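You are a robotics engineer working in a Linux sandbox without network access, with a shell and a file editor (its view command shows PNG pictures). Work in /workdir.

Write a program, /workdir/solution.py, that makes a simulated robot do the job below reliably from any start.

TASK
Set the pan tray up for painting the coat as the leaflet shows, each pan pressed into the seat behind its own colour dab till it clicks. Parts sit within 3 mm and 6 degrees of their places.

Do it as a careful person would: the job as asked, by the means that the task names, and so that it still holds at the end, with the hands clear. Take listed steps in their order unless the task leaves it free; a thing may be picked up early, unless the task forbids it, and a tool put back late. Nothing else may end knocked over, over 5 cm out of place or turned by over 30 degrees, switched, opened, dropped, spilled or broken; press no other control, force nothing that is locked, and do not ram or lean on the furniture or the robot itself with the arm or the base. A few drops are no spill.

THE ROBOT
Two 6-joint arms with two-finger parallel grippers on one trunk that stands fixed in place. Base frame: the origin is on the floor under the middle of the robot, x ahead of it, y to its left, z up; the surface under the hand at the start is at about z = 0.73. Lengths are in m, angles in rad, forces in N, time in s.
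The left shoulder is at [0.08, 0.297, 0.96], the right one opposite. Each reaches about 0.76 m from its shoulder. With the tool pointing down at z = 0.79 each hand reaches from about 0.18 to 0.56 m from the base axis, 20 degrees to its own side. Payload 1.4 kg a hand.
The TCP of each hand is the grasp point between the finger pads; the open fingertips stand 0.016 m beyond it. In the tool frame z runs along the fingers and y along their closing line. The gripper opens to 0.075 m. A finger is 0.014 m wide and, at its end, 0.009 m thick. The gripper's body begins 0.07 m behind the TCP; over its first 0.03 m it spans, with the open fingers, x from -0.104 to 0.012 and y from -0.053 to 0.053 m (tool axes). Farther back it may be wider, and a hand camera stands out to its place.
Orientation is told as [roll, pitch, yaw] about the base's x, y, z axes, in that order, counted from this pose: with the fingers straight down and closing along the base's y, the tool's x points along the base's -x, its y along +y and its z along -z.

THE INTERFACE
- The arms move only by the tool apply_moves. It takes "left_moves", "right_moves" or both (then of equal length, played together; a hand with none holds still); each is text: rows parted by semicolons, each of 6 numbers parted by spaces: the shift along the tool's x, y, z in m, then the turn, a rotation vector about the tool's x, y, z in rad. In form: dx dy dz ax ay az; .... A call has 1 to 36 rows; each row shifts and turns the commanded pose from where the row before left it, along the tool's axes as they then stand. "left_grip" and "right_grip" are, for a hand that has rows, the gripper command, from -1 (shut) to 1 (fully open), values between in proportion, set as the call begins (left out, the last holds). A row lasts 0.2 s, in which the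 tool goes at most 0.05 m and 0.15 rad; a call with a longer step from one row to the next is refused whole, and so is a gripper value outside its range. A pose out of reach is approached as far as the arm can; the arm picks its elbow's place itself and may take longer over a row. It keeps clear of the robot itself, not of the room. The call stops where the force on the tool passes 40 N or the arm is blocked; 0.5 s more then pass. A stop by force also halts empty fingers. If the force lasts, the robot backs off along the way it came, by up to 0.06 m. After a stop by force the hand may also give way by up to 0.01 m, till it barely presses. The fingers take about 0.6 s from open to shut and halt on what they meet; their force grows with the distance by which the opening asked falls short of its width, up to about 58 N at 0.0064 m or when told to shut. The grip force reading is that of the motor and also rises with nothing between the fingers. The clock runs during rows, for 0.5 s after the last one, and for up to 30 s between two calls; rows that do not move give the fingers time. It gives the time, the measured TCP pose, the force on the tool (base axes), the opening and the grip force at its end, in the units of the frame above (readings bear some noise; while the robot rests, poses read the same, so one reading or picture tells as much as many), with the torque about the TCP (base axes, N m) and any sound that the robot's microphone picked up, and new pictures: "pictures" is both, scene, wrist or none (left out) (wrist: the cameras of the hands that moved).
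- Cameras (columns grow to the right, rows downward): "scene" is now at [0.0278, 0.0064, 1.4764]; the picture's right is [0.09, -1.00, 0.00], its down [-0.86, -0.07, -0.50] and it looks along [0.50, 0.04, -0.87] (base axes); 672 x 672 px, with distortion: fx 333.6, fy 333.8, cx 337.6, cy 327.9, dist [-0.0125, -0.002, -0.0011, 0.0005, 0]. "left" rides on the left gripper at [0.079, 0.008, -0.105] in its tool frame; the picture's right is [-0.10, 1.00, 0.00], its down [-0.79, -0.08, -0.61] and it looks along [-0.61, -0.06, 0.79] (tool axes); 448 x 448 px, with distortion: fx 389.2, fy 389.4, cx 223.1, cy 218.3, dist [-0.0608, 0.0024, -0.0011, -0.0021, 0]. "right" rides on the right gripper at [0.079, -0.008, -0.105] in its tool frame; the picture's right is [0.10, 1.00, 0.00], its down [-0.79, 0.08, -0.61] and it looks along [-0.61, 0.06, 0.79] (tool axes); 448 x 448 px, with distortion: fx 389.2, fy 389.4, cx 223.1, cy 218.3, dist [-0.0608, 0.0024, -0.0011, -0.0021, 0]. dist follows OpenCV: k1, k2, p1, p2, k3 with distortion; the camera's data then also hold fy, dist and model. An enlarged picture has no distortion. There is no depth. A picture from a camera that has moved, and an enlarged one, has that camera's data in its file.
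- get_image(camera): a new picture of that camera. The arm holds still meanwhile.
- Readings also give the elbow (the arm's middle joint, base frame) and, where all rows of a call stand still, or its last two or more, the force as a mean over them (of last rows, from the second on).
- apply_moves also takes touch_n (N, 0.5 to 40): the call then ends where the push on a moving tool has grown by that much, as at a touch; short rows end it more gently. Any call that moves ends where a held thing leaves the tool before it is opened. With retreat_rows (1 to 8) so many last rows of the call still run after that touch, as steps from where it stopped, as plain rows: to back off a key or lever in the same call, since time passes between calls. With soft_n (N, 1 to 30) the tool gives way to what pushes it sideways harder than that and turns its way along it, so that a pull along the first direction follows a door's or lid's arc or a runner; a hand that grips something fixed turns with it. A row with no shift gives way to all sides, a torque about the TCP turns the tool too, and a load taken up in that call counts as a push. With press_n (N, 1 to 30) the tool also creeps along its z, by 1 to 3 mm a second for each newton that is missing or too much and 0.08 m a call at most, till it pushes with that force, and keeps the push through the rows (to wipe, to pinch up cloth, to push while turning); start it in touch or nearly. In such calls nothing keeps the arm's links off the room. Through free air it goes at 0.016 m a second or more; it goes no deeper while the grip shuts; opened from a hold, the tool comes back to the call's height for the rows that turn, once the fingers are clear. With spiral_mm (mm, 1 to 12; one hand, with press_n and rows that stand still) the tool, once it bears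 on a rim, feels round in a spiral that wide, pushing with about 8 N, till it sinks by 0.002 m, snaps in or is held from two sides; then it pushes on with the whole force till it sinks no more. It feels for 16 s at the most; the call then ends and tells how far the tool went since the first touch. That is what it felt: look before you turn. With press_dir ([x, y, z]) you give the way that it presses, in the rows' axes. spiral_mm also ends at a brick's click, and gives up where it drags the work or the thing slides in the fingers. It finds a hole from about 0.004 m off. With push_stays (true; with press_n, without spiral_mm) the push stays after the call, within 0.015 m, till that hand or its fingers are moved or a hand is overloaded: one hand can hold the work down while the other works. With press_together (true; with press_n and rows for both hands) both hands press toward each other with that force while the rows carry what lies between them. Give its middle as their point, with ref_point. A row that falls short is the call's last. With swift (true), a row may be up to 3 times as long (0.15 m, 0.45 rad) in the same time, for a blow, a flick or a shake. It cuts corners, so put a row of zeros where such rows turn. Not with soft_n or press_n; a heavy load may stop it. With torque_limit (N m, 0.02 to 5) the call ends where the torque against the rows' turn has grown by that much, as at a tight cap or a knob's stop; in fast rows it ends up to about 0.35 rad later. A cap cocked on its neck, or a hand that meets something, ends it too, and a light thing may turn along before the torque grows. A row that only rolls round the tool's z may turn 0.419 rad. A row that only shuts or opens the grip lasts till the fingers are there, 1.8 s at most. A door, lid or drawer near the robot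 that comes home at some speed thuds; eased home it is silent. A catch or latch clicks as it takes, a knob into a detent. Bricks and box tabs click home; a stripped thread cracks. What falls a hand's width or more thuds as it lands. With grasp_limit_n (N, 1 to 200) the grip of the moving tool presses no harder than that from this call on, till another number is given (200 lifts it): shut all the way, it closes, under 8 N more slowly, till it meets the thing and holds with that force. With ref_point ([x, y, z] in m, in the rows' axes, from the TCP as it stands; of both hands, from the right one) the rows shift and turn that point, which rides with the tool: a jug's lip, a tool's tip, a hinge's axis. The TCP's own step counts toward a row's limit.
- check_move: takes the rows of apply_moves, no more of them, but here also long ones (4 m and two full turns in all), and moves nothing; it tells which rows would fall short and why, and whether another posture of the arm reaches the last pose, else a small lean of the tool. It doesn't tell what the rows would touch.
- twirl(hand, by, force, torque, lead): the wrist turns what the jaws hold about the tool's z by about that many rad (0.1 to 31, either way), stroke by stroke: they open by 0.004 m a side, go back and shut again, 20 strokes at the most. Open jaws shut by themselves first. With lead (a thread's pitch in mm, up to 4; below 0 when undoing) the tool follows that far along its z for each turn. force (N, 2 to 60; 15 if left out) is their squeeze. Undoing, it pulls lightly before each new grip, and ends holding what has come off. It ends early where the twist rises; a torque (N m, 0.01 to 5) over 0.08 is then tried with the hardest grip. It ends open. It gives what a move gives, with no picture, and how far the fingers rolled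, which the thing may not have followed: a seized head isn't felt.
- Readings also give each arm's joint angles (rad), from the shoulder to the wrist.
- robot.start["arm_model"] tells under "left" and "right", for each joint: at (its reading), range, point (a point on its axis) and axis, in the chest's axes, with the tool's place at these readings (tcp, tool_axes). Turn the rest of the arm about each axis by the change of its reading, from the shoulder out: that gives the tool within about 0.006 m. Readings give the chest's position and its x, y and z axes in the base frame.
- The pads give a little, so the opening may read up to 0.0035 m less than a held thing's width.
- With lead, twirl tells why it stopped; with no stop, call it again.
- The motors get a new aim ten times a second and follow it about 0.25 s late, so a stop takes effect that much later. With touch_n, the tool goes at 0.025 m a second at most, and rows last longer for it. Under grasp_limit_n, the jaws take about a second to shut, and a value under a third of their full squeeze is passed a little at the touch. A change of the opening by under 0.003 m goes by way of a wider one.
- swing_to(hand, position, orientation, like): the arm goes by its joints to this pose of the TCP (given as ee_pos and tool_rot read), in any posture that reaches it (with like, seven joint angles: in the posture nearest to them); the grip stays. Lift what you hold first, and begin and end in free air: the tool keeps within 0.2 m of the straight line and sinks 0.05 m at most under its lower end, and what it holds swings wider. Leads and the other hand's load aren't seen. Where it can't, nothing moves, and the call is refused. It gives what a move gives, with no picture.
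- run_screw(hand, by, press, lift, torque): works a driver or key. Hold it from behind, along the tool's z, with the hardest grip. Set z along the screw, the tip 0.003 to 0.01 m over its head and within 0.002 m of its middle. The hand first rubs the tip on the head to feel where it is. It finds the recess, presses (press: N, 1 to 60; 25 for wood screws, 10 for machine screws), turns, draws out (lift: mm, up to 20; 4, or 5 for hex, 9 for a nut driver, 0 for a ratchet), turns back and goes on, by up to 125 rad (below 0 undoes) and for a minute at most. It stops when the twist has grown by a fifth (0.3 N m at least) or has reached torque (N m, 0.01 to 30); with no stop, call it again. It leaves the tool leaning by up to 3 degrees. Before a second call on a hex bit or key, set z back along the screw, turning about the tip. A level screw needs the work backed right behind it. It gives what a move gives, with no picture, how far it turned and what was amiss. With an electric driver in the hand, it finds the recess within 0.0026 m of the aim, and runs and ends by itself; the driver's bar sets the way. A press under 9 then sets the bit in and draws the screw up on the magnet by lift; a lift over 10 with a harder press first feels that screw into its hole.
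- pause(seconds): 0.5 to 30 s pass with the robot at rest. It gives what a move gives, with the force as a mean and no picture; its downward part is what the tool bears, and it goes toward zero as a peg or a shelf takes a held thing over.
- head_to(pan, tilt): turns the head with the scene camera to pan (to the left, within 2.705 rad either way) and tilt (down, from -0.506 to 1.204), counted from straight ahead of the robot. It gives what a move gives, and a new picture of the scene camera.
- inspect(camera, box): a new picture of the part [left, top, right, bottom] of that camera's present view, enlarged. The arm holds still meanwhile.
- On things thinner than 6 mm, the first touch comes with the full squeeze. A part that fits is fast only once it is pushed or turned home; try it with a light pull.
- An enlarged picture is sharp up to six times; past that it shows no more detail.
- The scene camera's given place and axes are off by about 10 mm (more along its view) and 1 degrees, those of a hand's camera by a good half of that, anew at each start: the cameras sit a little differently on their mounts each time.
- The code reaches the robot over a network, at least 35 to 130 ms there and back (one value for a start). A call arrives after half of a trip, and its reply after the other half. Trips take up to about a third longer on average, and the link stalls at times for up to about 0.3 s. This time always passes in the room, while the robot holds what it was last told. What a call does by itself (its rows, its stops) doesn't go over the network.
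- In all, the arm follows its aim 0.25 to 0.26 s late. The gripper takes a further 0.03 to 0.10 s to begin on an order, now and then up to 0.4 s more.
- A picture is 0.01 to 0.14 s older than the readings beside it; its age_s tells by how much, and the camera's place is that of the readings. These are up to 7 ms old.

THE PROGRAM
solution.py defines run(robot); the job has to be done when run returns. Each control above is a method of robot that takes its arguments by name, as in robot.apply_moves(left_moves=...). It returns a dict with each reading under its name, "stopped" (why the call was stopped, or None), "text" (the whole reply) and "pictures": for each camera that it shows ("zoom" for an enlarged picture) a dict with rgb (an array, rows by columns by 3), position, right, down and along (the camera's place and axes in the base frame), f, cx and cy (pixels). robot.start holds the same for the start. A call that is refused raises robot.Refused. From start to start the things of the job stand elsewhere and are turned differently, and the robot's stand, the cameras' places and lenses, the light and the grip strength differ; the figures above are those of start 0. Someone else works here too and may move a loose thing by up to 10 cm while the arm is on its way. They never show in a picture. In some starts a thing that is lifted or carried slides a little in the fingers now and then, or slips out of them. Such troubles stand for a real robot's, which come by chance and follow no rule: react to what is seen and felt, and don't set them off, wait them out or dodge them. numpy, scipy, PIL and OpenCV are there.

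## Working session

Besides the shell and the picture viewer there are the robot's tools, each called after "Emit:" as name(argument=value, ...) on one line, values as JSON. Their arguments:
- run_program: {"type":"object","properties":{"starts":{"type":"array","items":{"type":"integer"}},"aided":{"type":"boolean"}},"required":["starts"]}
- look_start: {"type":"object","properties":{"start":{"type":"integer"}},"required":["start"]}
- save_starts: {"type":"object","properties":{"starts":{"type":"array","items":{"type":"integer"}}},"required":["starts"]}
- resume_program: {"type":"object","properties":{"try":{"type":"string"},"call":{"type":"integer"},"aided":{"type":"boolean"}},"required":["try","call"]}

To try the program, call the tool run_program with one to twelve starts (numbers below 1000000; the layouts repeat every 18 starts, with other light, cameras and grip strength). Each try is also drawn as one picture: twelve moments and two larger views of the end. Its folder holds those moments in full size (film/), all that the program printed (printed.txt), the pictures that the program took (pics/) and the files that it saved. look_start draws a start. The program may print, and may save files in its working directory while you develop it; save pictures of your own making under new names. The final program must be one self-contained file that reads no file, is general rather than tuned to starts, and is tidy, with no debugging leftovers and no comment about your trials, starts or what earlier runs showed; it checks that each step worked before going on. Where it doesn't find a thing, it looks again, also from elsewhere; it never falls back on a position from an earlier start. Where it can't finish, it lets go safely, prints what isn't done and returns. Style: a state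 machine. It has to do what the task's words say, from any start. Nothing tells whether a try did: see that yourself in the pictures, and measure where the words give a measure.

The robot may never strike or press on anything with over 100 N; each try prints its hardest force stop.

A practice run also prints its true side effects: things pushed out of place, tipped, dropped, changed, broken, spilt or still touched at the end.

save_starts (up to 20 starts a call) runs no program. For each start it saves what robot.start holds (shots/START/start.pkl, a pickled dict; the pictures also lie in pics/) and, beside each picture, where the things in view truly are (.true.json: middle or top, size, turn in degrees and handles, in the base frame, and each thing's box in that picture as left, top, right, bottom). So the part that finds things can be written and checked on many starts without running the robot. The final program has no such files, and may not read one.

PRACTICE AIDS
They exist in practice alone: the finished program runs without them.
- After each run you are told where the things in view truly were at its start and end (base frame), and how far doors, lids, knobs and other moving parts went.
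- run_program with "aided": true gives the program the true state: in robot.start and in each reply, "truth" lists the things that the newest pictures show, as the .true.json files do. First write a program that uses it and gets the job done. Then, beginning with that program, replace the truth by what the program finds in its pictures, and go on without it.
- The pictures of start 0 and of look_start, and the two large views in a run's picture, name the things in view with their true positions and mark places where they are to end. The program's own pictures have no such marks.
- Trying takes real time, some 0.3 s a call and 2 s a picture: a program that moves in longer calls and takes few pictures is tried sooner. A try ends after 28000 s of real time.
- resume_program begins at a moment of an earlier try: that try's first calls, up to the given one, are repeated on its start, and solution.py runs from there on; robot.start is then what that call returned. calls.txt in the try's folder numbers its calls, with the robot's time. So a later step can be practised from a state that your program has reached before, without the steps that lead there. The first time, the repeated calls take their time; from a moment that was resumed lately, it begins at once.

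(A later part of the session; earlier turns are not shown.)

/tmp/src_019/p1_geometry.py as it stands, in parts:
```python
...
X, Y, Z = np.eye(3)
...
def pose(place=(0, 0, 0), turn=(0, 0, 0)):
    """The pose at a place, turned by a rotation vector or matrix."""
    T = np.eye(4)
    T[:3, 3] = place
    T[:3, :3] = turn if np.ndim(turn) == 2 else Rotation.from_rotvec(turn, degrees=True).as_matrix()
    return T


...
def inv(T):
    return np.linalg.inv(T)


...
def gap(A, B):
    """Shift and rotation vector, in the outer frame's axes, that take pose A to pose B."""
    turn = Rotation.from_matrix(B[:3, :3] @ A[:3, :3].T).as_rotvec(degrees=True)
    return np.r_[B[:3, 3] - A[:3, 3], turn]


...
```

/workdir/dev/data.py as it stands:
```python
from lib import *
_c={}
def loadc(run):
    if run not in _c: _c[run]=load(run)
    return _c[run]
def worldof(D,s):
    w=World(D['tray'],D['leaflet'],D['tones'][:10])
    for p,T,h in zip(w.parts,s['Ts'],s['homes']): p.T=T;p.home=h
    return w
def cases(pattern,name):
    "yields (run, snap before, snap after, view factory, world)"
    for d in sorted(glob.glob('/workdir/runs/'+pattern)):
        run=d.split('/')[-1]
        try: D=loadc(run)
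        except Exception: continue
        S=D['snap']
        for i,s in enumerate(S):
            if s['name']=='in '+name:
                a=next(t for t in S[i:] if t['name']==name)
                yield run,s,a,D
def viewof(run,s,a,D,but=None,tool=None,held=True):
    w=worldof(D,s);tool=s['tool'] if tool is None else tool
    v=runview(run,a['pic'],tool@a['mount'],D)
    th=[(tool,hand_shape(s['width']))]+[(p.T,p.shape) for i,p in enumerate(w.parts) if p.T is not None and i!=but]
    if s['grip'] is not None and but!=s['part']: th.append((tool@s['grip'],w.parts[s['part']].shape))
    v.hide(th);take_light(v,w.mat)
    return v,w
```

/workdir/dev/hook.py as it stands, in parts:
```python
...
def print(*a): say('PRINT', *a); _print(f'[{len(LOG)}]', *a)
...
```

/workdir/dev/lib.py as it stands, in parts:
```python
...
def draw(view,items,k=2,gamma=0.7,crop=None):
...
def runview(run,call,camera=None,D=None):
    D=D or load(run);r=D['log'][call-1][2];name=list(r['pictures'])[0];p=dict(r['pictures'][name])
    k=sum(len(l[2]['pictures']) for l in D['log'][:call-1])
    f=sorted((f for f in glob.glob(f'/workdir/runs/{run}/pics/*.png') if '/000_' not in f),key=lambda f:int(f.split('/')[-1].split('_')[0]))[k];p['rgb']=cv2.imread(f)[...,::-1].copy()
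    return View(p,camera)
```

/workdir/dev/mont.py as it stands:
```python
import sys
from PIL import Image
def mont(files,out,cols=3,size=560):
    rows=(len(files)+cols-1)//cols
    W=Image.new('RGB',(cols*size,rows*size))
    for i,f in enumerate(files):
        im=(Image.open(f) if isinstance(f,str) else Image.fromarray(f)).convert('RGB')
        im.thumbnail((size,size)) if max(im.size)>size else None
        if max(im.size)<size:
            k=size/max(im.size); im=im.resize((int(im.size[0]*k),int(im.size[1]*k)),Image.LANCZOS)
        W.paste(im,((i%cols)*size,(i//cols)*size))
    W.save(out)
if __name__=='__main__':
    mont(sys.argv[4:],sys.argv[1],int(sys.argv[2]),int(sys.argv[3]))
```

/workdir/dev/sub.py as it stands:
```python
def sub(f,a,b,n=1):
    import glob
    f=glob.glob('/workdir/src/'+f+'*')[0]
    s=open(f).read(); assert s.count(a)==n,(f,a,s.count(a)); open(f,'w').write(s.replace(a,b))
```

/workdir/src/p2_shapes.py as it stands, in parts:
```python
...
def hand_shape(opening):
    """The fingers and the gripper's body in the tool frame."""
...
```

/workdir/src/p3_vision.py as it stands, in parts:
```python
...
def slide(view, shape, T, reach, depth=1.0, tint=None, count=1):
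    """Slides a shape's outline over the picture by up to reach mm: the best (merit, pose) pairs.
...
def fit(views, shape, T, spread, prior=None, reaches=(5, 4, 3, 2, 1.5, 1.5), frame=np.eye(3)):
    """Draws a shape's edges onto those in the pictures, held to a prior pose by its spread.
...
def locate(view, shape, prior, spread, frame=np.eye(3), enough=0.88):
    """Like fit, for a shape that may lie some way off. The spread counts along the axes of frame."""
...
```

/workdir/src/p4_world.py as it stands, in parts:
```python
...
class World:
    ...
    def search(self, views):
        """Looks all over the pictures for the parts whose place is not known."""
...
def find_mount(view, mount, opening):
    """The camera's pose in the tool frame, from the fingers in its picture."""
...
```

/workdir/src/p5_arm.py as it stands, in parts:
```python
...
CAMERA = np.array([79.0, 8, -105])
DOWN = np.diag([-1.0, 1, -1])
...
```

```bash
cd /workdir/dev; cat > tr.py <<'EOF'
"tr.py RUN name from to : truth of a thing per call"
from data import *
run,name,a,b=sys.argv[1],sys.argv[2],int(sys.argv[3]),int(sys.argv[4])
D=loadc(run)
for i in range(a,b+1):
    n,k,r=D['log'][i-1]
    arm='left' if 'left_moves' in k or k.get('camera')=='left' else 'right'
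    t=[t for t in r.get('truth') or [] if name in t['name']]
    print(i,n[:5],'' if arm+'_ee_pos' not in r else f"{arm[0]} {(1000*np.array(r[arm+'_ee_pos'])).round(1)} w{1000*r[arm+'_width']:.1f} g{r[arm+'_finger_force']} F{r[arm+'_contact_force']}",r.get('heard') or '',' | '.join(f"{(1000*np.array(x['centre'])).round(1)} yaw {x['yaw']:.1f} tilt {x['tilt']:.1f}" for x in t))
EOF
OMP_NUM_THREADS=1 python3 -c "
from data import *
D=loadc('020_start12');r=D['log'][425][2];print(r.keys());print(r['truth'][:2])"; OMP_NUM_THREADS=1 python3 tr.py 020_start12 "black brush rest" 418 462
```

```text
dict_keys(['stopped', 'text', 'taken', 'truth', 'pictures'])
[{'name': 'steel dipper', 'centre': [0.418, -0.068, 0.764], 'size': [0.039, 0.038, 0.03], 'yaw': 152.0, 'tilt': 0, 'foot_top_z': [0.749, 0.779]}, {'name': 'steel dipper', 'centre': [0.358, -0.068, 0.764], 'size': [0.039, 0.038, 0.03], 'yaw': -92.0, 'tilt': 0, 'foot_top_z': [0.749, 0.779]}]
418 apply r [ 257.6 -342.5  804.4] w21.8 g0.1 F[0.0, 0.6, 1.0]  [ 258. -350.  742.] yaw -137.0 tilt 0.0
419 get_i   [ 258. -350.  742.] yaw -137.0 tilt 0.0
420 apply r [ 255.5 -343.5  783.7] w21.8 g0.1 F[0.3, 1.3, 0.8]  [ 258. -350.  742.] yaw -137.0 tilt 0.0
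421 get_i   [ 258. -350.  742.] yaw -137.0 tilt 0.0
422 apply r [ 254.1 -343.9  762.9] w21.8 g0.0 F[0.7, -0.7, 0.3]  [ 258. -350.  742.] yaw -137.0 tilt 0.0
423 apply r [ 254.1 -344.8  762. ] w21.8 g0.0 F[0.8, 0.8, 0.7]  [ 258. -350.  742.] yaw -137.0 tilt 0.0
424 apply r [ 254.2 -344.5  762. ] w7.1 g54.6 F[0.2, -0.4, -0.1]  [ 259. -349.  742.] yaw -138.0 tilt 0.0
425 apply r [ 253.9 -344.7  776.4] w7.1 g53.7 F[1.3, 0.3, -0.3]  [ 259. -348.  756.] yaw -138.0 tilt 0.0
426 get_i   [ 259. -348.  756.] yaw -138.0 tilt 0.0
427 apply r [289.5  76.4 809. ] w7.1 g53.8 F[0.8, -0.4, -0.3]  [289.  86. 784.] yaw -91.0 tilt 1.0
428 get_i   [289.  86. 784.] yaw -91.0 tilt 1.0
429 apply r [286.3  73.6 798. ] w7.1 g53.6 F[0.6, 1.1, -1.3]  [286.  83. 772.] yaw -91.0 tilt 1.0
430 get_i   [286.  83. 772.] yaw -91.0 tilt 1.0
431 apply r [285.3  74.5 795.8] w7.1 g53.8 F[0.6, -0.3, 0.4]  [285.  83. 770.] yaw -91.0 tilt 1.0
432 apply r [284.8  74.8 793.9] w7.1 g53.6 F[1.1, 2.5, -0.2]  [285.  84. 769.] yaw -91.0 tilt 1.0
433 apply r [285.5  74.2 793.2] w7.1 g54.2 F[4.0, 5.1, -1.0]  [284.  84. 767.] yaw -91.0 tilt 1.0
434 apply r [284.2  74.7 792.5] w7.1 g54.0 F[0.9, 0.9, 3.0]  [284.  84. 767.] yaw -91.0 tilt 1.0
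435 apply r [284.5  74.6 792.4] w7.1 g53.5 F[0.3, 2.1, 2.0]  [284.  84. 767.] yaw -91.0 tilt 1.0
436 apply r [285.1  74.2 792.5] w7.1 g53.8 F[-1.9, -3.0, 2.3]  [284.  84. 767.] yaw -91.0 tilt 1.0
437 apply r [285.   74.3 792.4] w7.1 g54.3 F[-0.8, -0.6, 3.7]  [284.  84. 767.] yaw -91.0 tilt 1.0
438 apply r [284.8  74.5 792.2] w7.1 g54.5 F[-0.8, -0.4, 4.1]  [284.  84. 767.] yaw -91.0 tilt 1.0
439 apply r [284.8  74.5 792.3] w7.1 g54.3 F[-0.3, 0.5, 5.4]  [284.  84. 767.] yaw -91.0 tilt 1.0
440 apply r [284.9  74.6 792.2] w7.1 g53.9 F[0.3, -0.5, 5.3]  [284.  84. 767.] yaw -91.0 tilt 1.0
441 get_i   [284.  84. 767.] yaw -91.0 tilt 1.0
442 apply r [285.1  75.  792.5] w7.1 g54.1 F[-0.6, -1.2, 2.9]  [284.  84. 767.] yaw -91.0 tilt 1.0
443 apply r [284.5  74.2 793.6] w7.1 g54.4 F[-0.3, -1.6, 0.2]  [284.  84. 768.] yaw -91.0 tilt 1.0
444 get_i   [284.  84. 768.] yaw -91.0 tilt 1.0
445 apply r [285.7  73.1 791.5] w7.1 g53.9 F[0.6, 2.7, -0.7]  [286.  82. 766.] yaw -91.0 tilt 0.0
446 apply r [287.1  72.8 793.2] w7.1 g53.7 F[2.4, 2.2, -0.9]  [288.  82. 768.] yaw -91.0 tilt 1.0
447 apply r [288.2  73.2 793.2] w7.1 g54.4 F[0.9, 1.2, -1.3]  [289.  82. 768.] yaw -91.0 tilt 2.0
448 get_i   [289.  82. 768.] yaw -91.0 tilt 2.0
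449 apply r [287.8  73.1 790.8] w7.1 g53.9 F[-0.1, -0.6, 0.8]  [289.  82. 766.] yaw -90.0 tilt 2.0
450 apply r [287.8  73.4 790.5] w7.1 g54.1 F[1.6, 1.0, 0.2]  [289.  83. 766.] yaw -90.0 tilt 3.0
451 apply r [288.   73.3 790.3] w7.1 g53.9 F[0.5, -0.4, 1.2]  [289.  83. 766.] yaw -90.0 tilt 3.0
452 apply r [287.9  73.4 790.4] w7.1 g54.0 F[0.4, 0.2, 1.0]  [289.  83. 766.] yaw -90.0 tilt 3.0
453 apply r [288.1  73.4 790.2] w7.1 g53.8 F[-0.2, 0.1, 0.8]  [289.  83. 766.] yaw -90.0 tilt 3.0
454 apply r [288.3  73.2 790.1] w7.1 g54.2 F[0.6, 0.3, 3.2]  [289.  83. 766.] yaw -90.0 tilt 3.0
455 apply r [288.   73.4 790. ] w7.1 g54.0 F[-1.6, -2.0, 2.7]  [289.  83. 766.] yaw -90.0 tilt 3.0
456 apply r [287.9  73.5 789.9] w7.1 g53.9 F[-1.4, -2.3, 3.8]  [289.  83. 766.] yaw -90.0 tilt 3.0
457 apply r [287.7  74.  790.3] w7.1 g53.7 F[1.0, 2.7, 5.0]  [289.  83. 766.] yaw -90.0 tilt 3.0
458 get_i   [289.  83. 766.] yaw -90.0 tilt 3.0
459 apply r [288.1  73.5 790.2] w7.1 g54.3 F[0.3, -1.0, 0.0]  [289.  83. 766.] yaw -90.0 tilt 3.0
460 apply r [287.8  72.7 791.6] w7.1 g53.7 F[-0.3, -0.3, -0.5]  [289.  82. 766.] yaw -90.0 tilt 3.0
461 get_i   [289.  82. 766.] yaw -90.0 tilt 3.0
462 apply r [288.6  73.5 793. ] w7.1 g54.6 F[0.4, 0.1, -0.3]  [289.  83. 768.] yaw -90.0 tilt 3.0
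```

```bash
cd /workdir/runs/020_start12; python3 ../../dev/mont.py /tmp/m.jpg 3 660 ov_0426_feel.jpg ov_0430_feel.jpg ov_0441_feel.jpg; cd ../..; awk -F'[][ ]' '$2>=395 && $2<=422' runs/020_start12/trace.txt | cut -c1-200
```

```text
[397 t632.2]   feel 0.60 w 48.7 grip-plan [-3.3  1.3  1.4 -0.1 -2.4 -0. ]
[397 t632.2]   bearing 0.88 d [-0.   3.4 -3.6  0.9 -0.   0. ] off [ 2.5  5.1 16.6  1.3 -0.3  0. ]
[399 t636.2]   feel 0.64 w 48.7 grip-plan [-3.3  1.4  1.4 -0.1 -2.4 -0. ]
[399 t636.2]   bearing 0.89 d [ 0.6 -0.2 -0.   0.2 -0.2 -0.1] off [ 0.1 -1.2 10.1  0.1 -0.   0. ]
[412 t650.1]   sink 13 miss [ 0.7  0.3 -1.1] lead [ -3.2  -1.1 -16.6] Fz 10.0
[413 t650.1]   feel 0.59 w 48.7 grip-plan [-3.   1.4  1.1 -0.1 -2.4 -0. ]
[413 t650.1]   bearing 0.89 d [-0.1  0.1  0.2 -0.2  0.   0.2] off [ 0.8  0.  -0.6 -0.3 -0.4 -0. ]
[414 t652.7]   pressed: clicked False offers 0
[417 t655.4]   bearing 0.89 d [-0.3  1.2 -0.8  0.2 -0.2 -0.1] 
[417 t655.4]   check 0.74 off [ 0.5 -0.5  0.5 -2.6 -1.9 -0. ] home True
[417 t655.4] == brush rest at [ 245. -352.  742.] tilt 1: right c1.1 w8/22 lean 1,0 slack 27,36 
[419 t665.2]   spot 0.86 d [ 3.1 -0.3  1.9 -0.7 -0.8  0. ] err [-24.8 -13.4  -1.9   0.9  -4.7  -4. ]
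[421 t667.7]   spot 0.89 d [-0.   0.7 -0.6 -0.2  0.1  0. ] err [-24.6 -12.   -2.4   0.7  -4.6  -4. ]
```

View /tmp/m.jpg

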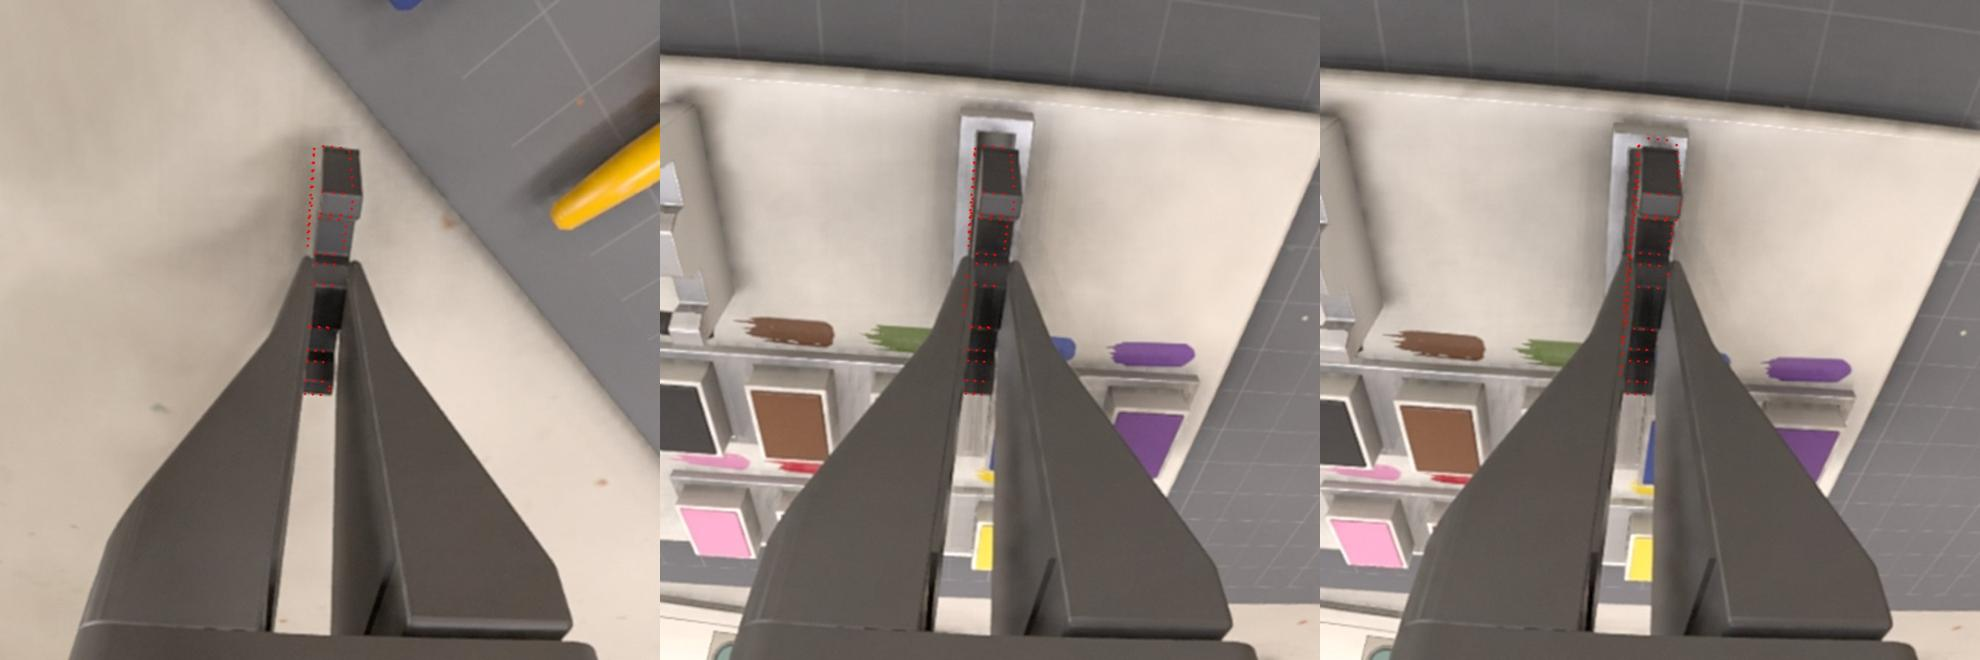

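```bash
cd /workdir; for s in runs/020_start* runs/019_start*; do echo $s $(grep "mount" $s/trace.txt | sed 's/.*mount//' | tr '\n' ' '); python3 - $s <<'EOF'
import re,sys,numpy as np
arm=None;Y={'left':[],'right':[]};first=False
for l in open(sys.argv[1]+'/trace.txt'):
    m=re.search(r'== (.*?) at .*: (left|right)',l)
    if m: arm=m.group(2);first=True;nm=m.group(1)
    m=re.search(r'feel ([\d.]+) w [\d.]+ grip-plan \[(.*)\]',l)
    if m and first:
        first=False;Y[arm].append(float(m.group(2).split()[1]))
for a in Y: print('   ',a,Y[a])
EOF
done; head -8 runs/020_start12/trace.txt
```

```text
runs/020_start0 [ 6.27 -4.61 -2.14] [-0.9 2.21 1.3 ]
    left [-0.3, -0.5, -0.3, -0.3, -0.3, -0.3, -0.3, -0.2, -0.3, -0.3, -0.3]
    right [0.4, 0.3, 0.5, 0.5, -0.0, 0.6]
runs/020_start11 [5.54 1.2 5.53] [-7.15 4.72 -2.63]
    left [-0.3, -0.2, -0.3, -0.0, 0.1, -0.3, -0.3, -0.4, -0.3, -0.5, -0.5]
    right [0.3, 0.2, 0.3, 0.3, -0.1, 0.3]
runs/020_start12 [-5.95 1.74 7.49] [-4.69 -0.43 11.33]
    left [-0.2, -0.1, -0.1, -0.2, -0.1, -0.1, -0.1, -0.1, -0.1, -0.2, -0.1, -0.0]
    right [1.3, 1.5, 1.2, 0.4, 1.6, -0.4, 1.5]
runs/020_start13 [-5.09 2.46 0.84] [ 0.23 -1.14 8.46]
    left [-0.2, -0.2, -0.2, -0.2, -0.2, -0.2, -0.2, -0.2, -0.2, -0.2, -0.3, -0.2]
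    right [0.2, -0.1, 0.2, 0.3, 0.3, 0.2, -0.2, 0.2]
runs/020_start14 [ 6.23 -0.9 -8.75] [-1.34 -0.41 2.11]
    left [0.0, -0.1, -0.0, -0.1, -0.0, -0.1, -0.1, -0.1, -0.1, -0.1, -0.4, -0.1]
    right [0.1, 0.3, -0.0, 0.2, -0.1, -0.2, 0.1]
runs/020_start15 [-6.09 1. 4.46] [-3.26 -4.88 -4.31]
    left [-0.4, -0.1, -0.1, -0.2, -0.2, -0.2, -0.2, -0.1, -0.2, -0.2, -0.1]
    right [0.3, 0.5, 0.4, 0.2, 0.3, 0.4, -0.0, 0.4]
runs/020_start17 [-1.62 -0.32 5.68] [ 2.48 1.7 -5.1 ]
    left [-0.4, -0.3, -0.3, -0.3, -0.2, -0.3, -0.3, -0.4, -0.4, -0.3]
    right [0.1, 0.2, 0.1, -0.0, -0.0, 0.1, 0.0, 0.2, 0.1]
runs/020_start2 [ 0.39 1.87 -1.9 ] [ 4.25 -5.86 -7.17]
    left [0.3, 0.2, 0.2, 0.2, 0.1, 0.2, 0.2, 0.2, 0.2, 0.2, 0.2, 0.1, 0.2, -0.0, 0.2]
    right [0.4, 0.5, 0.2]
runs/020_start5 [ 4.98 1.98 -5.39] [ 1.45 6.91 -2.95]
    left [-0.2, -0.2, -0.1, -0.1, 0.1, -0.3, -0.2, -0.2, 0.1, -0.2, -0.2, -0.2, -0.3, -0.7, -0.1]
    right [0.4, 0.3, 0.2, 0.3]
runs/020_start6 [ 4.94 -0.67 -8.01] [ 7.22 -5.57 -11.61]
    left [-0.0, -0.1, -0.1, -0.1, -0.1, -0.1, -0.1, -0.1, -0.1, -0.1, -0.1]
    right [0.5, 0.3, 0.4, 0.3, 0.0, 0.3]
runs/019_start1 [-6.38 1.88 9.12] [-6.98 -1.8 1.61]
    left [-0.3, -0.0, -0.1, -0.1, -0.1, -0.1, -0.1, -0.0, -0.1, -0.1, -0.1, -0.0, -0.1, -0.1]
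    right [0.1, 0.1, -0.0, 0.2, 0.1, -0.2, -0.1, 0.1]
runs/019_start10 [ 5.05 -4.37 -9.1 ] [-5.19 -4.36 11.01]
    left [-0.3, -0.1, -0.2, -0.2, -0.3, -0.1, -0.2, -0.3, -0.2, -0.2, -0.4]
    right [0.3, -0.2, 0.2, 0.3, 0.2, 0.9, 0.3, 0.3, -0.1, 0.4]
runs/019_start12 [-5.91 1.65 7.86] [-4.72 -0.51 11.42]
    left [-0.2, -0.1, -0.1, -0.1, -0.1, -0.1, -0.1, -0.2, -0.2]
    right []
runs/019_start3 [ 3.37 3.73 -5.69] [ 1.33 -3.48 1.78]
    left [-0.3, -0.4, -0.2, -0.3, -0.3, -0.1, -0.2, -0.2, -0.4, -0.3, -0.6, -0.2]
    right [0.1, 0.1, -0.1, -0.1, -0.6, -0.1]
runs/019_start4 [ 3.84 -0.49 4.17] [1.98 1.25 1.26]
    left [-0.2, -0.1, -0.2, -0.3, -0.2, -0.1, -0.2, -0.1, -0.3, -0.1, -0.1, -0.1, -0.1, 0.0]
    right [0.3, 0.2, 0.0, 0.2, 0.4, 0.1, 0.3, -0.2, 0.1]
runs/019_start5 [ 4.97 1.94 -5.38] [ 1.56 6.9 -2.89]
    left [-0.1, -0.1, -0.1, -0.2, -0.0, -0.2, -0.2, -0.2, -0.3, -0.1, -0.2, -0.5, -0.2, -0.1]
    right [0.4, 0.2]
runs/019_start7 [ 0.92 -7.36 5.44] [ 1.87 -2.24 -1.92]
    left [-0.4, -0.3, -0.3, -0.3, -0.3, -0.3, -0.3, -0.3, -0.3, -0.3]
    right [0.3, 0.2, 0.3, 0.4, 0.3, 0.1, 0.3]
runs/019_start9 [-4.17 -1.36 0.13] [ 1.67 -2.2 1.07]
    left [-0.1, -0.1, -0.1, -0.1, -0.0, -0.1, -0.1, -0.1, -0.0, -0.1, -0.1]
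    right [0.4, 0.1, 0.5, 0.3, 0.1, 0.4]
[5 t6.5] start tray [338.4   26.78] missing [] doubted []
[5 t6.5]   choose
[7 t42.8]   bearing 0.94 d [-14.3   6.8  -9.6   2.4  -3.3  -4.1] 
[7 t42.8]   mount [-5.95  1.74  7.49]
[7 t42.8]   choose
[10 t55.0]   bearing 0.86 d [-11.   -0.8  -3.3   0.7  -1.1   2.5] 
[10 t55.0]   mount [-4.69 -0.43 11.33]
[10 t55.0] == pan 1 of the back row at [359. 330. 745.] tilt 0: left c2.7 w24/38 lean 0,0 slack 56,43 
```

```bash
cd /workdir/dev; cat > t44.py <<'EOF'
from data import *
run='020_start12';D=loadc(run);S=D['snap']
s=next(s for s in S if s['name']=='calibrate')
v=runview(run,7,s['mount'],D)
print(s['mount'],s['width'])
hand=hand_shape(s['width'])
print(fit([v],hand,pose(),(5,5,5,.6,.6,.6))[:2])
ims=[draw(v,[(hand,pose())],k=3)]
s2=next(s for s in S if s['name']=='feel' and s['call']==426)
v=runview(run,426,s['mount'],D);ims.append(draw(v,[(hand_shape(8),pose())],k=3))
mont(ims,'/tmp/m.jpg',2,1000)
EOF
OMP_NUM_THREADS=1 python3 t44.py
```

```text
[[  0.09  -0.79  -0.61  73.05]
 [  1.     0.06   0.07  -6.26]
 [ -0.02  -0.61   0.79 -97.51]
 [  0.     0.     0.     1.  ]] 74.89999999999999
(array([[ 1.  , -0.  ,  0.  ,  0.34],
       [ 0.  ,  1.  ,  0.  ,  0.16],
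       [-0.  , -0.  ,  1.  , -0.79],
       [ 0.  ,  0.  ,  0.  ,  1.  ]]), np.float64(0.681379928098521))
```

View /tmp/m.jpg

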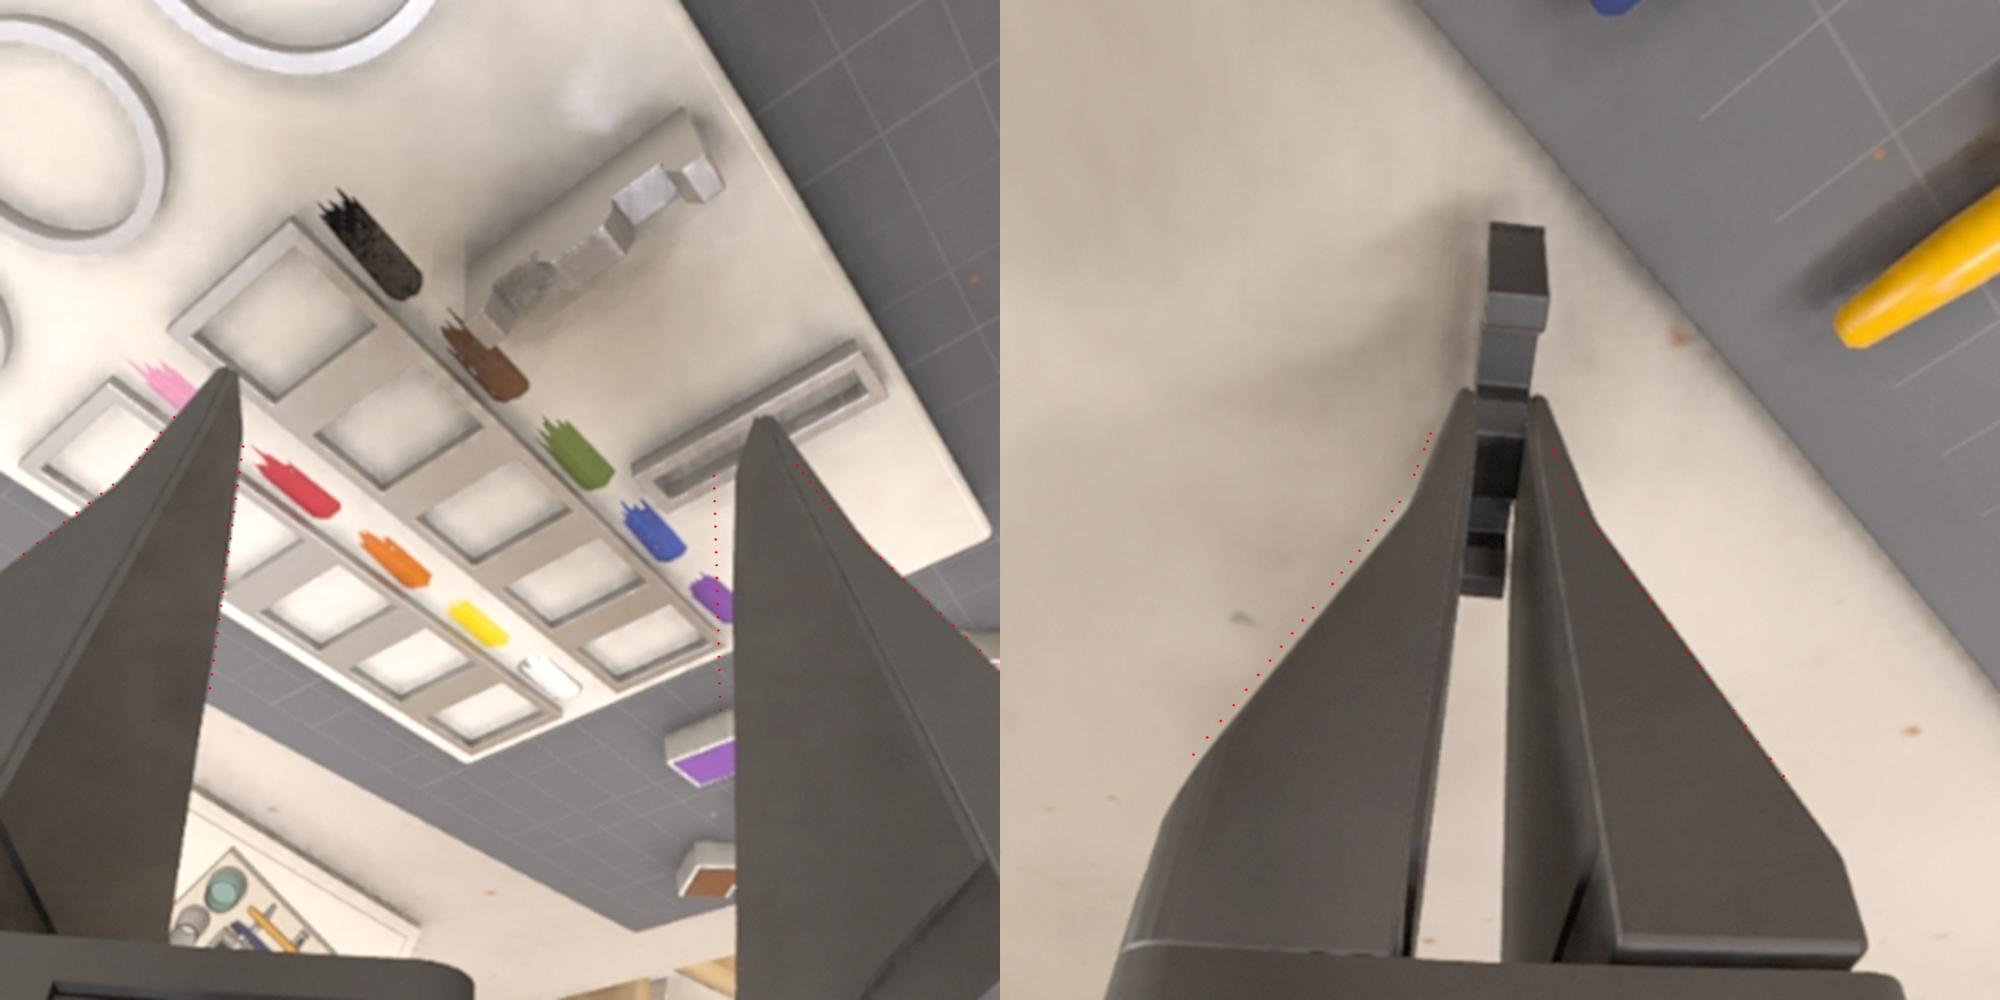

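```bash
cd /workdir/dev; cat > t45.py <<'EOF'
from data import *
def fm(view, mount, opening, depths, yaws=(0,)):
    hand, tool = hand_shape(opening), view.camera @ inv(mount)
    starts = [T for depth in depths for _, T in slide(view, hand, pose(depth * view.camera[:3, 2]) @ tool, 22)]
    return max((fit([view], hand, T, (5, 5, 5, 0.6, 0.6, 0.6), tool, (8, 6, 4, 3, 2, 1.5)) for T in starts), key=lambda result: result[1])
def fm2(view, mount, opening):
    hand, tool = hand_shape(opening), view.camera @ inv(mount)
    return locate(view,hand,tool,(6,6,6,0.6,0.6,0.6),enough=0.99)
for run,s,a,D in cases('0[12][09]_*','calibrate'):
    v=runview(run,a['pic'],None,D);r=D['log'][a['pic']-2][2];n=a['arm']
    read=pose(1000*np.array(r[n+'_ee_pos']),Rotation.from_euler('xyz',r[n+'_tool_rot']).as_matrix()@DOWN)
    m=pose(CAMERA*(1,1 if n=='left' else -1,1),(inv(read)@v.told)[:3,:3]);v.camera=m
    o=f'{run} {n[0]}'
    for f in (lambda:fm(v,m,a['width'],(-8,-4,0,4,8)),lambda:fm(v,m,a['width'],range(-18,19,3)),lambda:fm2(v,m,a['width'])):
        t=time.time();T,sup,_=f();o+=f'  | {sup:.2f} {gap(m,inv(T)@m).round(1)}'
    print(o,flush=True)
EOF
OMP_NUM_THREADS=1 python3 t45.py
```

```text
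019_start1 r  | 0.94 [-6.4  2.   9.1  0.3  0.1 -0.1]  | 0.94 [-6.4  2.   9.1  0.3  0.1 -0.1]  | 0.94 [-6.4  2.   9.1  0.3  0.1 -0.1]
019_start1 l  | 0.93 [-7.  -1.8  1.6 -0.5 -0.2  0.1]  | 0.93 [-7.  -1.8  1.6 -0.5 -0.2  0.1]  | 0.93 [-7.  -1.8  1.6 -0.5 -0.2  0.1]
019_start10 r  | 0.97 [ 5.1 -4.2 -9.1  0.2 -0.2  0. ]  | 0.97 [ 5.1 -4.2 -9.1  0.2 -0.2  0. ]  | 0.97 [ 5.1 -4.2 -9.1  0.2 -0.2  0. ]
019_start10 l  | 0.95 [-5.2 -4.2 11.   0.1 -0.2 -0. ]  | 0.95 [-5.2 -4.2 11.   0.1 -0.2 -0. ]  | 0.95 [-5.2 -4.2 11.1  0.1 -0.2 -0. ]
019_start12 r  | 0.57 [-5.8  1.1  6.3  1.2  0.2 -0.6]  | 0.94 [-7.3  1.5 12.4 -0.  -0.2 -0.1]  | 0.94 [-7.3  1.6 12.5 -0.  -0.2 -0.1]
019_start12 l  | 0.94 [-4.7 -0.6 11.4 -0.4  0.1 -0.1]  | 0.94 [-4.7 -0.6 11.4 -0.4  0.1 -0.1]  | 0.94 [-4.7 -0.6 11.5 -0.4  0.1 -0.1]
019_start3 r  | 0.96 [ 3.3  3.8 -5.7  0.   0.2  0.2]  | 0.96 [ 3.3  3.7 -5.7  0.   0.2  0.2]  | 0.96 [ 3.3  3.7 -5.7  0.   0.2  0.2]
019_start3 l  | 0.96 [ 1.4 -3.6  1.8  0.3  0.4  0. ]  | 0.96 [ 1.4 -3.6  1.8  0.3  0.4  0. ]  | 0.95 [ 1.4 -3.6  1.8  0.3  0.4 -0. ]
019_start4 r  | 0.95 [ 3.9 -0.4  4.2  0.4  0.1 -0.1]  | 0.95 [ 3.9 -0.4  4.2  0.4  0.1 -0.1]  | 0.95 [ 3.8 -0.4  4.1  0.4  0.2 -0.1]
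019_start4 l  | 0.96 [ 1.9  1.4  1.3 -0.2  0.1 -0.1]  | 0.96 [ 1.9  1.4  1.3 -0.2  0.1 -0.1]  | 0.96 [ 1.9  1.4  1.3 -0.2  0.1 -0.1]
019_start5 r  | 0.95 [ 5.1  1.7 -5.3  0.6 -0.2 -0.3]  | 0.96 [ 5.1  1.7 -5.3  0.5 -0.2 -0.3]  | 0.95 [ 5.1  1.7 -5.3  0.6 -0.2 -0.3]
019_start5 l  | 0.95 [ 1.6  6.6 -2.9 -0.3  0.3 -0.2]  | 0.95 [ 1.6  6.6 -2.9 -0.3  0.3 -0.2]  | 0.95 [ 1.6  6.6 -2.9 -0.3  0.3 -0.2]
019_start7 r  | 0.95 [ 0.9 -7.4  5.4  0.3 -0.2  0.4]  | 0.95 [ 0.9 -7.4  5.4  0.3 -0.2  0.4]  | 0.95 [ 0.9 -7.5  5.4  0.3 -0.2  0.3]
019_start7 l  | 0.96 [ 1.9 -2.3 -1.9  0.1  0.4 -0.1]  | 0.96 [ 1.9 -2.3 -1.9  0.1  0.4 -0.1]  | 0.95 [ 1.9 -2.3 -1.9  0.   0.4 -0.1]
019_start9 r  | 0.95 [-4.2 -1.6  0.2 -0.5  0.2  0.3]  | 0.95 [-4.2 -1.6  0.2 -0.5  0.2  0.3]  | 0.95 [-4.2 -1.6  0.2 -0.5  0.2  0.3]
019_start9 l  | 0.96 [ 1.7 -2.3  1.1 -0.6 -0.5  0.2]  | 0.96 [ 1.7 -2.3  1.1 -0.6 -0.5  0.2]  | 0.96 [ 1.7 -2.3  1.1 -0.6 -0.5  0.2]
020_start0 r  | 0.97 [ 6.3 -4.7 -2.1  0.2  0.3  0.1]  | 0.97 [ 6.3 -4.7 -2.1  0.2  0.2  0.1]  | 0.97 [ 6.3 -4.7 -2.1  0.2  0.2  0.1]
020_start0 l  | 0.95 [-0.9  2.1  1.3 -0.2  0.1 -0. ]  | 0.95 [-0.9  2.1  1.3 -0.2  0.1 -0. ]  | 0.95 [-0.9  2.1  1.3 -0.2  0.1 -0. ]
020_start11 r  | 0.95 [ 5.6  1.1  5.6 -0.4  0.4  0.2]  | 0.95 [ 5.6  1.1  5.6 -0.4  0.3  0.2]  | 0.95 [ 5.6  1.1  5.6 -0.4  0.4  0.2]
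020_start11 l  | 0.96 [-7.2  4.8 -2.6  0.1 -0.3 -0.2]  | 0.96 [-7.2  4.8 -2.6  0.1 -0.3 -0.2]  | 0.96 [-7.2  4.9 -2.6  0.1 -0.3 -0.2]
020_start12 r  | 0.60 [-5.6  1.8  6.2 -1.2  0.2  0.6]  | 0.93 [-7.3  1.6 12.4  0.  -0.2 -0. ]  | 0.93 [-7.3  1.6 12.4  0.  -0.2 -0. ]
020_start12 l  | 0.92 [-4.6 -0.4 11.4 -0.5  0.2 -0.1]  | 0.92 [-4.6 -0.4 11.4 -0.4  0.2 -0.1]  | 0.92 [-4.6 -0.4 11.4 -0.4  0.2 -0.1]
020_start13 r  | 0.96 [-5.1  2.5  0.8 -0.1 -0.4  0.1]  | 0.96 [-5.1  2.5  0.8 -0.1 -0.4  0.1]  | 0.96 [-5.1  2.5  0.8 -0.1 -0.4  0.1]
020_start13 l  | 0.95 [ 0.2 -1.1  8.4 -0.3 -0.3 -0. ]  | 0.95 [ 0.2 -1.1  8.5 -0.3 -0.3 -0. ]  | 0.95 [ 0.2 -1.1  8.4 -0.3 -0.3 -0. ]
020_start14 r  | 0.97 [ 6.2 -0.9 -8.7  0.3 -0.2 -0. ]  | 0.97 [ 6.2 -0.9 -8.8  0.3 -0.2 -0. ]  | 0.97 [ 6.2 -0.9 -8.8  0.3 -0.2 -0. ]
020_start14 l  | 0.95 [-1.3 -0.4  2.1  0.1  0.1 -0.2]  | 0.95 [-1.3 -0.4  2.1  0.1  0.1 -0.2]  | 0.95 [-1.3 -0.4  2.1  0.1  0.1 -0.2]
020_start15 r  | 0.92 [-6.1  0.9  4.5  0.  -0.   0. ]  | 0.92 [-6.1  0.9  4.5  0.  -0.   0. ]  | 0.92 [-6.1  0.9  4.5  0.  -0.   0. ]
020_start15 l  | 0.96 [-3.3 -4.9 -4.3  0.4  0.  -0.2]  | 0.96 [-3.3 -4.9 -4.3  0.4  0.  -0.2]  | 0.96 [-3.3 -4.9 -4.3  0.4  0.  -0.2]
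020_start17 r  | 0.94 [-1.6 -0.5  5.7  0.1  0.   0.2]  | 0.94 [-1.6 -0.5  5.7  0.1  0.   0.2]  | 0.94 [-1.6 -0.5  5.7  0.1  0.   0.2]
020_start17 l  | 0.96 [ 2.5  1.7 -5.1 -0.3  0.4 -0. ]  | 0.96 [ 2.5  1.7 -5.1 -0.3  0.4 -0. ]  | 0.96 [ 2.5  1.7 -5.1 -0.3  0.4 -0. ]
020_start2 r  | 0.91 [ 0.4  1.9 -1.9  0.3 -0.1 -0.3]  | 0.91 [ 0.4  1.9 -1.9  0.3 -0.1 -0.3]  | 0.91 [ 0.4  1.9 -1.9  0.3 -0.1 -0.3]
020_start2 l  | 0.97 [ 4.3 -5.9 -7.2 -0.7  0.2  0.1]  | 0.97 [ 4.3 -5.9 -7.2 -0.7  0.2  0.1]  | 0.97 [ 4.3 -5.9 -7.2 -0.7  0.2  0. ]
020_start5 r  | 0.95 [ 5.   2.1 -5.4  0.3 -0.4 -0.2]  | 0.95 [ 5.   2.1 -5.4  0.3 -0.4 -0.2]  | 0.95 [ 5.   2.1 -5.4  0.3 -0.4 -0.2]
020_start5 l  | 0.96 [ 1.5  6.7 -2.9 -0.2  0.4 -0.2]  | 0.96 [ 1.5  6.7 -2.9 -0.2  0.4 -0.2]  | 0.96 [ 1.5  6.7 -2.9 -0.2  0.4 -0.2]
020_start6 r  | 0.96 [ 5.  -0.5 -8.  -0.2 -0.2  0. ]  | 0.96 [ 5.  -0.5 -8.  -0.2 -0.2  0. ]  | 0.96 [ 5.  -0.5 -8.  -0.2 -0.2  0. ]
020_start6 l  | 0.97 [  7.2  -5.6 -11.6   0.2  -0.2  -0.1]  | 0.97 [  7.2  -5.6 -11.6   0.2  -0.2  -0.1]  | 0.97 [  7.2  -5.6 -11.6   0.2  -0.2  -0.1]
```

```bash
cd /workdir/dev; python3 - <<'EOF'
from sub import sub
sub('p4','''    """The camera's pose in the tool frame, from the fingers in its picture."""''','''    """The camera's pose in the tool frame, from the fingers in its picture, or None."""''')
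sub('p4','''for depth in (-8, -4, 0, 4, 8) for _, T in slide(view, hand, pose(depth * view.camera[:3, 2]) @ tool, 18)]''','''for depth in range(-24, 25, 3) for _, T in slide(view, hand, pose(depth * view.camera[:3, 2]) @ tool, 24)]''')
sub('p4','''    return inv(T) @ view.camera
''','''    return inv(T) @ view.camera if support > 0.8 else None
''')
sub('p7','''            arm.mount = find_mount(view, arm.mount, arm.width)
            view.camera = arm.tool @ arm.mount
''','''            mount = find_mount(view, arm.mount, arm.width)
            if mount is None:
                continue
            arm.mount, view.camera = mount, arm.tool @ mount
''')
sub('p7',"""camera does not make out the tray")

    def approach""","""camera does not make out the fingers and the tray")

    def approach""")
EOF
cd ..; awk -F'[][ ]' '$2>=345 && $2<=545' runs/020_start13/trace.txt | cut -c1-170 | head -70
```

```text
[345 t532.5]   spot 0.85 d [-0.1 -0.3 -0.3  0.1 -0.1  0. ] err [-18.7   9.6  -1.3  -1.2  -0.5  -2. ]
[351 t540.0]   feel 0.73 w 37.0 grip-plan [-0.7  0.2  0.  -0.4 -0.2  0. ]
[353 t543.9]   feel 0.81 w 37.0 grip-plan [-0.7  0.2  0.4 -0.4 -0.2  0. ]
[353 t543.9]   bearing 0.89 d [ 0.4 -0.6 -0.2 -0.4  0.1 -0.1] off [ 2.  -1.  24.1  0.2 -0.8 -0. ]
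[355 t546.4]   feel 0.78 w 37.0 grip-plan [-0.9  0.3  0.7 -0.4 -0.3 -0. ]
[355 t546.4]   bearing 0.88 d [ 0.2 -0.2 -0.  -0.1 -0.1  0. ] off [-0.2 -1.1 10.5 -0.5  0.1 -0. ]
[367 t559.9]   sink 12 miss [ 0.7  0.2 -0.1] lead [ -3.9  -1.  -15.1] Fz 6.3
[368 t559.9]   feel 0.75 w 37.0 grip-plan [-0.9  0.3  0.8 -0.5 -0.3 -0. ]
[368 t559.9]   bearing 0.89 d [-0.5  0.3  0.8 -0.1  0.1 -0. ] off [ 0.3  0.5  0.6  0.  -0.1  0. ]
[369 t562.7]   pressed: clicked False offers 0
[373 t566.7]   bearing 0.88 d [ 1.7  0.7  1.1  0.5 -0.3  0. ] 
[373 t566.7]   check 0.83 off [ 0.4  0.3  0.4  0.4 -0.4  0. ] home True
[373 t566.7] == front dipper at [ 191. -152.  750.] tilt 21: right c10.6 w38/52 lean 20,40 slack 47,39 via [ 382. -109.  753.]
[375 t577.2]   spot 0.75 d [ 6.3 -1.2  2.4  0.   0.   0. ] err [-11.8   8.8   0.8  -1.2  -0.6  -2. ]
[375 t577.2] == front dipper at [ 191. -152.  751.] tilt 12: right c8.4 w38/52 lean 19,30 slack 46,34 
[377 t583.6]   spot 0.73 d [ 0.5  1.2 -1.6  0.  -0.  -0. ] err [-11.4   9.9  -0.8  -1.2  -0.6  -2. ]
[380 t588.2]   spot 0.69 d [-1.4  0.7 -1.9 -0.  -0.  -0. ] err [-13.2  10.6  -2.7  -1.2  -0.6  -2. ]
[386 t595.8]   feel 0.64 w 37.0 grip-plan [-0.1 -0.1  0.3  0.6 -0.3  0.4]
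[388 t603.4]   feel 0.82 w 37.0 grip-plan [-0.3  0.1  0.8  0.6  0.3  0.3]
[388 t603.4]   bearing 0.84 d [ 0.9  1.7 -1.5  0.7 -0.5  0.2] off [-0.6  5.1 21.2  0.8 -1.  -0. ]
[390 t606.6]   feel 0.85 w 37.0 grip-plan [-0.4  0.2  1.   0.5  0.2  0.3]
[390 t606.6]   bearing 0.86 d [-0.8  1.4 -0.   0.2 -0.2  0.2] off [-1.4  1.1  9.8 -0.  -0.2  0. ]
[401 t619.6]   sink 11 miss [1.  1.3 2.1] lead [ -5.2  -4.8 -15.4] Fz 7.1
[402 t619.6]   feel 0.86 w 37.0 grip-plan [-0.5  0.2  1.1  0.5  0.2  0.3]
[402 t619.6]   bearing 0.89 d [ 0.1 -0.5  1.   0.1  0.2 -0.1] off [ 1.1  0.9  2.9  0.7 -0.2  0. ]
[404 t622.5]   pressed: clicked False offers 1
[405 t622.5]   feel 0.86 w 37.0 grip-plan [-0.5  0.2  1.1  0.4  0.2  0.2]
[405 t622.5]   bearing 0.89 d [ 0.2  0.5 -1.2  0.1  0.1 -0.1] off [ 1.   0.9  3.   0.7 -0.2 -0. ]
[407 t623.9]   feel 0.86 w 37.0 grip-plan [-0.5  0.2  1.1  0.4  0.2  0.2]
[407 t623.9]   bearing 0.88 d [ 0.5 -1.5 -0.4  0.1  0.1 -0. ] off [ 0.2 -1.3  6.6 -0.2  0.5  0. ]
[416 t634.8]   sink 9 miss [1.2 1.3 3.7] lead [ -6.1  -2.3 -15.1] Fz 3.9
[417 t634.8]   feel 0.84 w 37.0 grip-plan [-0.5  0.2  1.2  0.3  0.1  0.2]
[417 t634.8]   bearing 0.88 d [ 0.9 -0.5  1.1 -0.2 -0.1 -0.1] off [ 2.3  0.8  4.9 -0.1 -0.7  0. ]
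[419 t637.7]   pressed: clicked False offers 2
[420 t637.7]   feel 0.84 w 37.0 grip-plan [-0.5  0.2  1.2  0.3  0.2  0.2]
[420 t637.7]   bearing 0.89 d [-0.3  1.  -0.6  0.  -0.1  0.1] off [ 2.1  0.3  9.7 -1.1 -0.4 -0. ]
[431 t649.3]   sink 11 miss [0.8 0.7 2.1] lead [ -4.4  -1.6 -16.6] Fz 4.6
[432 t649.3]   feel 0.85 w 37.0 grip-plan [-0.5  0.2  1.2  0.3  0.2  0.2]
[432 t649.3]   bearing 0.87 d [-0.9 -0.4  0.8 -0.4 -0.  -0.1] off [-0.9  1.2  2.9 -0.1 -0.2  0. ]
[434 t653.6]   pressed: clicked False offers 3
[435 t653.6]   feel 0.87 w 37.0 grip-plan [-0.6  0.2  1.2  0.3  0.2  0.2]
[435 t653.6]   bearing 0.86 d [-0.2  1.  -1.3  0.4 -0.1  0.3] off [-1.3  0.2  4.5 -0.1 -0.1 -0. ]
[438 t657.6]   feel 0.85 w 37.0 grip-plan [-0.5  0.2  1.2  0.3  0.2  0.2]
[438 t657.6]   bearing 0.88 d [-0.2  0.   0.1  0.1  0.3 -0. ] off [ 0.6  0.9 11.1  0.4 -0.1  0. ]
[446 t666.2]   sink 8 miss [0.7 0.6 3.8] lead [ -2.5  -3.1 -14.5] Fz 3.1
[447 t666.2]   feel 0.85 w 37.0 grip-plan [-0.5  0.2  1.2  0.3  0.1  0.1]
[447 t666.2]   bearing 0.89 d [ 0.3 -0.3  1.1 -0.2  0.  -0. ] off [ 1.9 -0.7  4.9 -0.2 -0.  -0. ]
[449 t669.1]   pressed: clicked False offers 4
[450 t669.1]   feel 0.84 w 37.0 grip-plan [-0.5  0.2  1.2  0.2  0.1  0.1]
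[450 t669.1]   bearing 0.89 d [-0.1  0.5 -0.9  0.  -0.1 -0.1] off [ 3.6  0.5 11.9  0.5 -0.7 -0. ]
[454 t672.8]   feel 0.86 w 37.0 grip-plan [-0.5  0.2  1.2  0.2  0.2  0.1]
[454 t672.8]   bearing 0.88 d [ 0.8 -0.8  0.  -0.1 -0.2 -0.2] off [ 1.3 -1.9 11.5 -0.1 -0.3 -0. ]
[463 t683.9]   sink 9 miss [0.9 0.2 3.6] lead [ -3.    0.2 -14.9] Fz 2.8
[464 t683.9]   feel 0.86 w 37.0 grip-plan [-0.5  0.2  1.2  0.2  0.2  0.1]
[464 t683.9]   bearing 0.88 d [-0.6 -0.7  0.5 -0.1 -0.1  0.2] off [-0.7 -1.5  4.1 -0.1 -0.2  0. ]
[466 t686.9]   pressed: clicked False offers 5
[467 t686.9]   feel 0.88 w 36.8 grip-plan [-0.5  0.2  1.2  0.2  0.2  0.1]
[467 t686.9]   bearing 0.86 d [-0.5  1.3 -1.   0.1 -0.   0.1] off [-0.3 -2.6 11.  -0.3 -0.2  0. ]
[473 t694.0]   feel 0.87 w 36.8 grip-plan [-0.5  0.2  1.2  0.2  0.1  0.1]
[473 t694.0]   bearing 0.90 d [ 1.2 -0.2  1.1  0.3  0.2 -0.1] off [ 0.5 -0.5 10.1  0.3  0.3 -0. ]
[480 t702.5]   sink 7 miss [1.  1.1 4.8] lead [ -1.8  -2.1 -17.1] Fz 2.8
[481 t702.5]   feel 0.85 w 37.1 grip-plan [-0.5  0.2  1.2  0.2  0.1  0.1]
[481 t702.5]   bearing 0.88 d [-0.  -1.6  0.2 -0.2  0.2 -0.2] off [ 2.1  0.5  5.  -0.1 -0.2 -0. ]
[483 t706.9]   pressed: clicked False offers 6
[484 t706.9]   feel 0.84 w 37.1 grip-plan [-0.5  0.2  1.2  0.2  0.1  0.1]
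[484 t706.9]   bearing 0.88 d [ 0.2  1.2 -0.9 -0.  -0.3  0.1] off [ 2.2  0.5 11.4 -0.2 -0.6 -0. ]
[495 t718.5]   sink 11 miss [0.8 0.4 2.3] lead [ -4.6  -0.7 -15. ] Fz 2.6
[496 t718.5]   feel 0.85 w 36.9 grip-plan [-0.6  0.2  1.2  0.2  0.2  0.1]
[496 t718.5]   bearing 0.88 d [-0.5 -1.1  0.9 -0.3  0.   0. ] off [-1.5  1.1  3.2 -0.2 -0.3  0. ]
[498 t721.5]   pressed: clicked False offers 7
```

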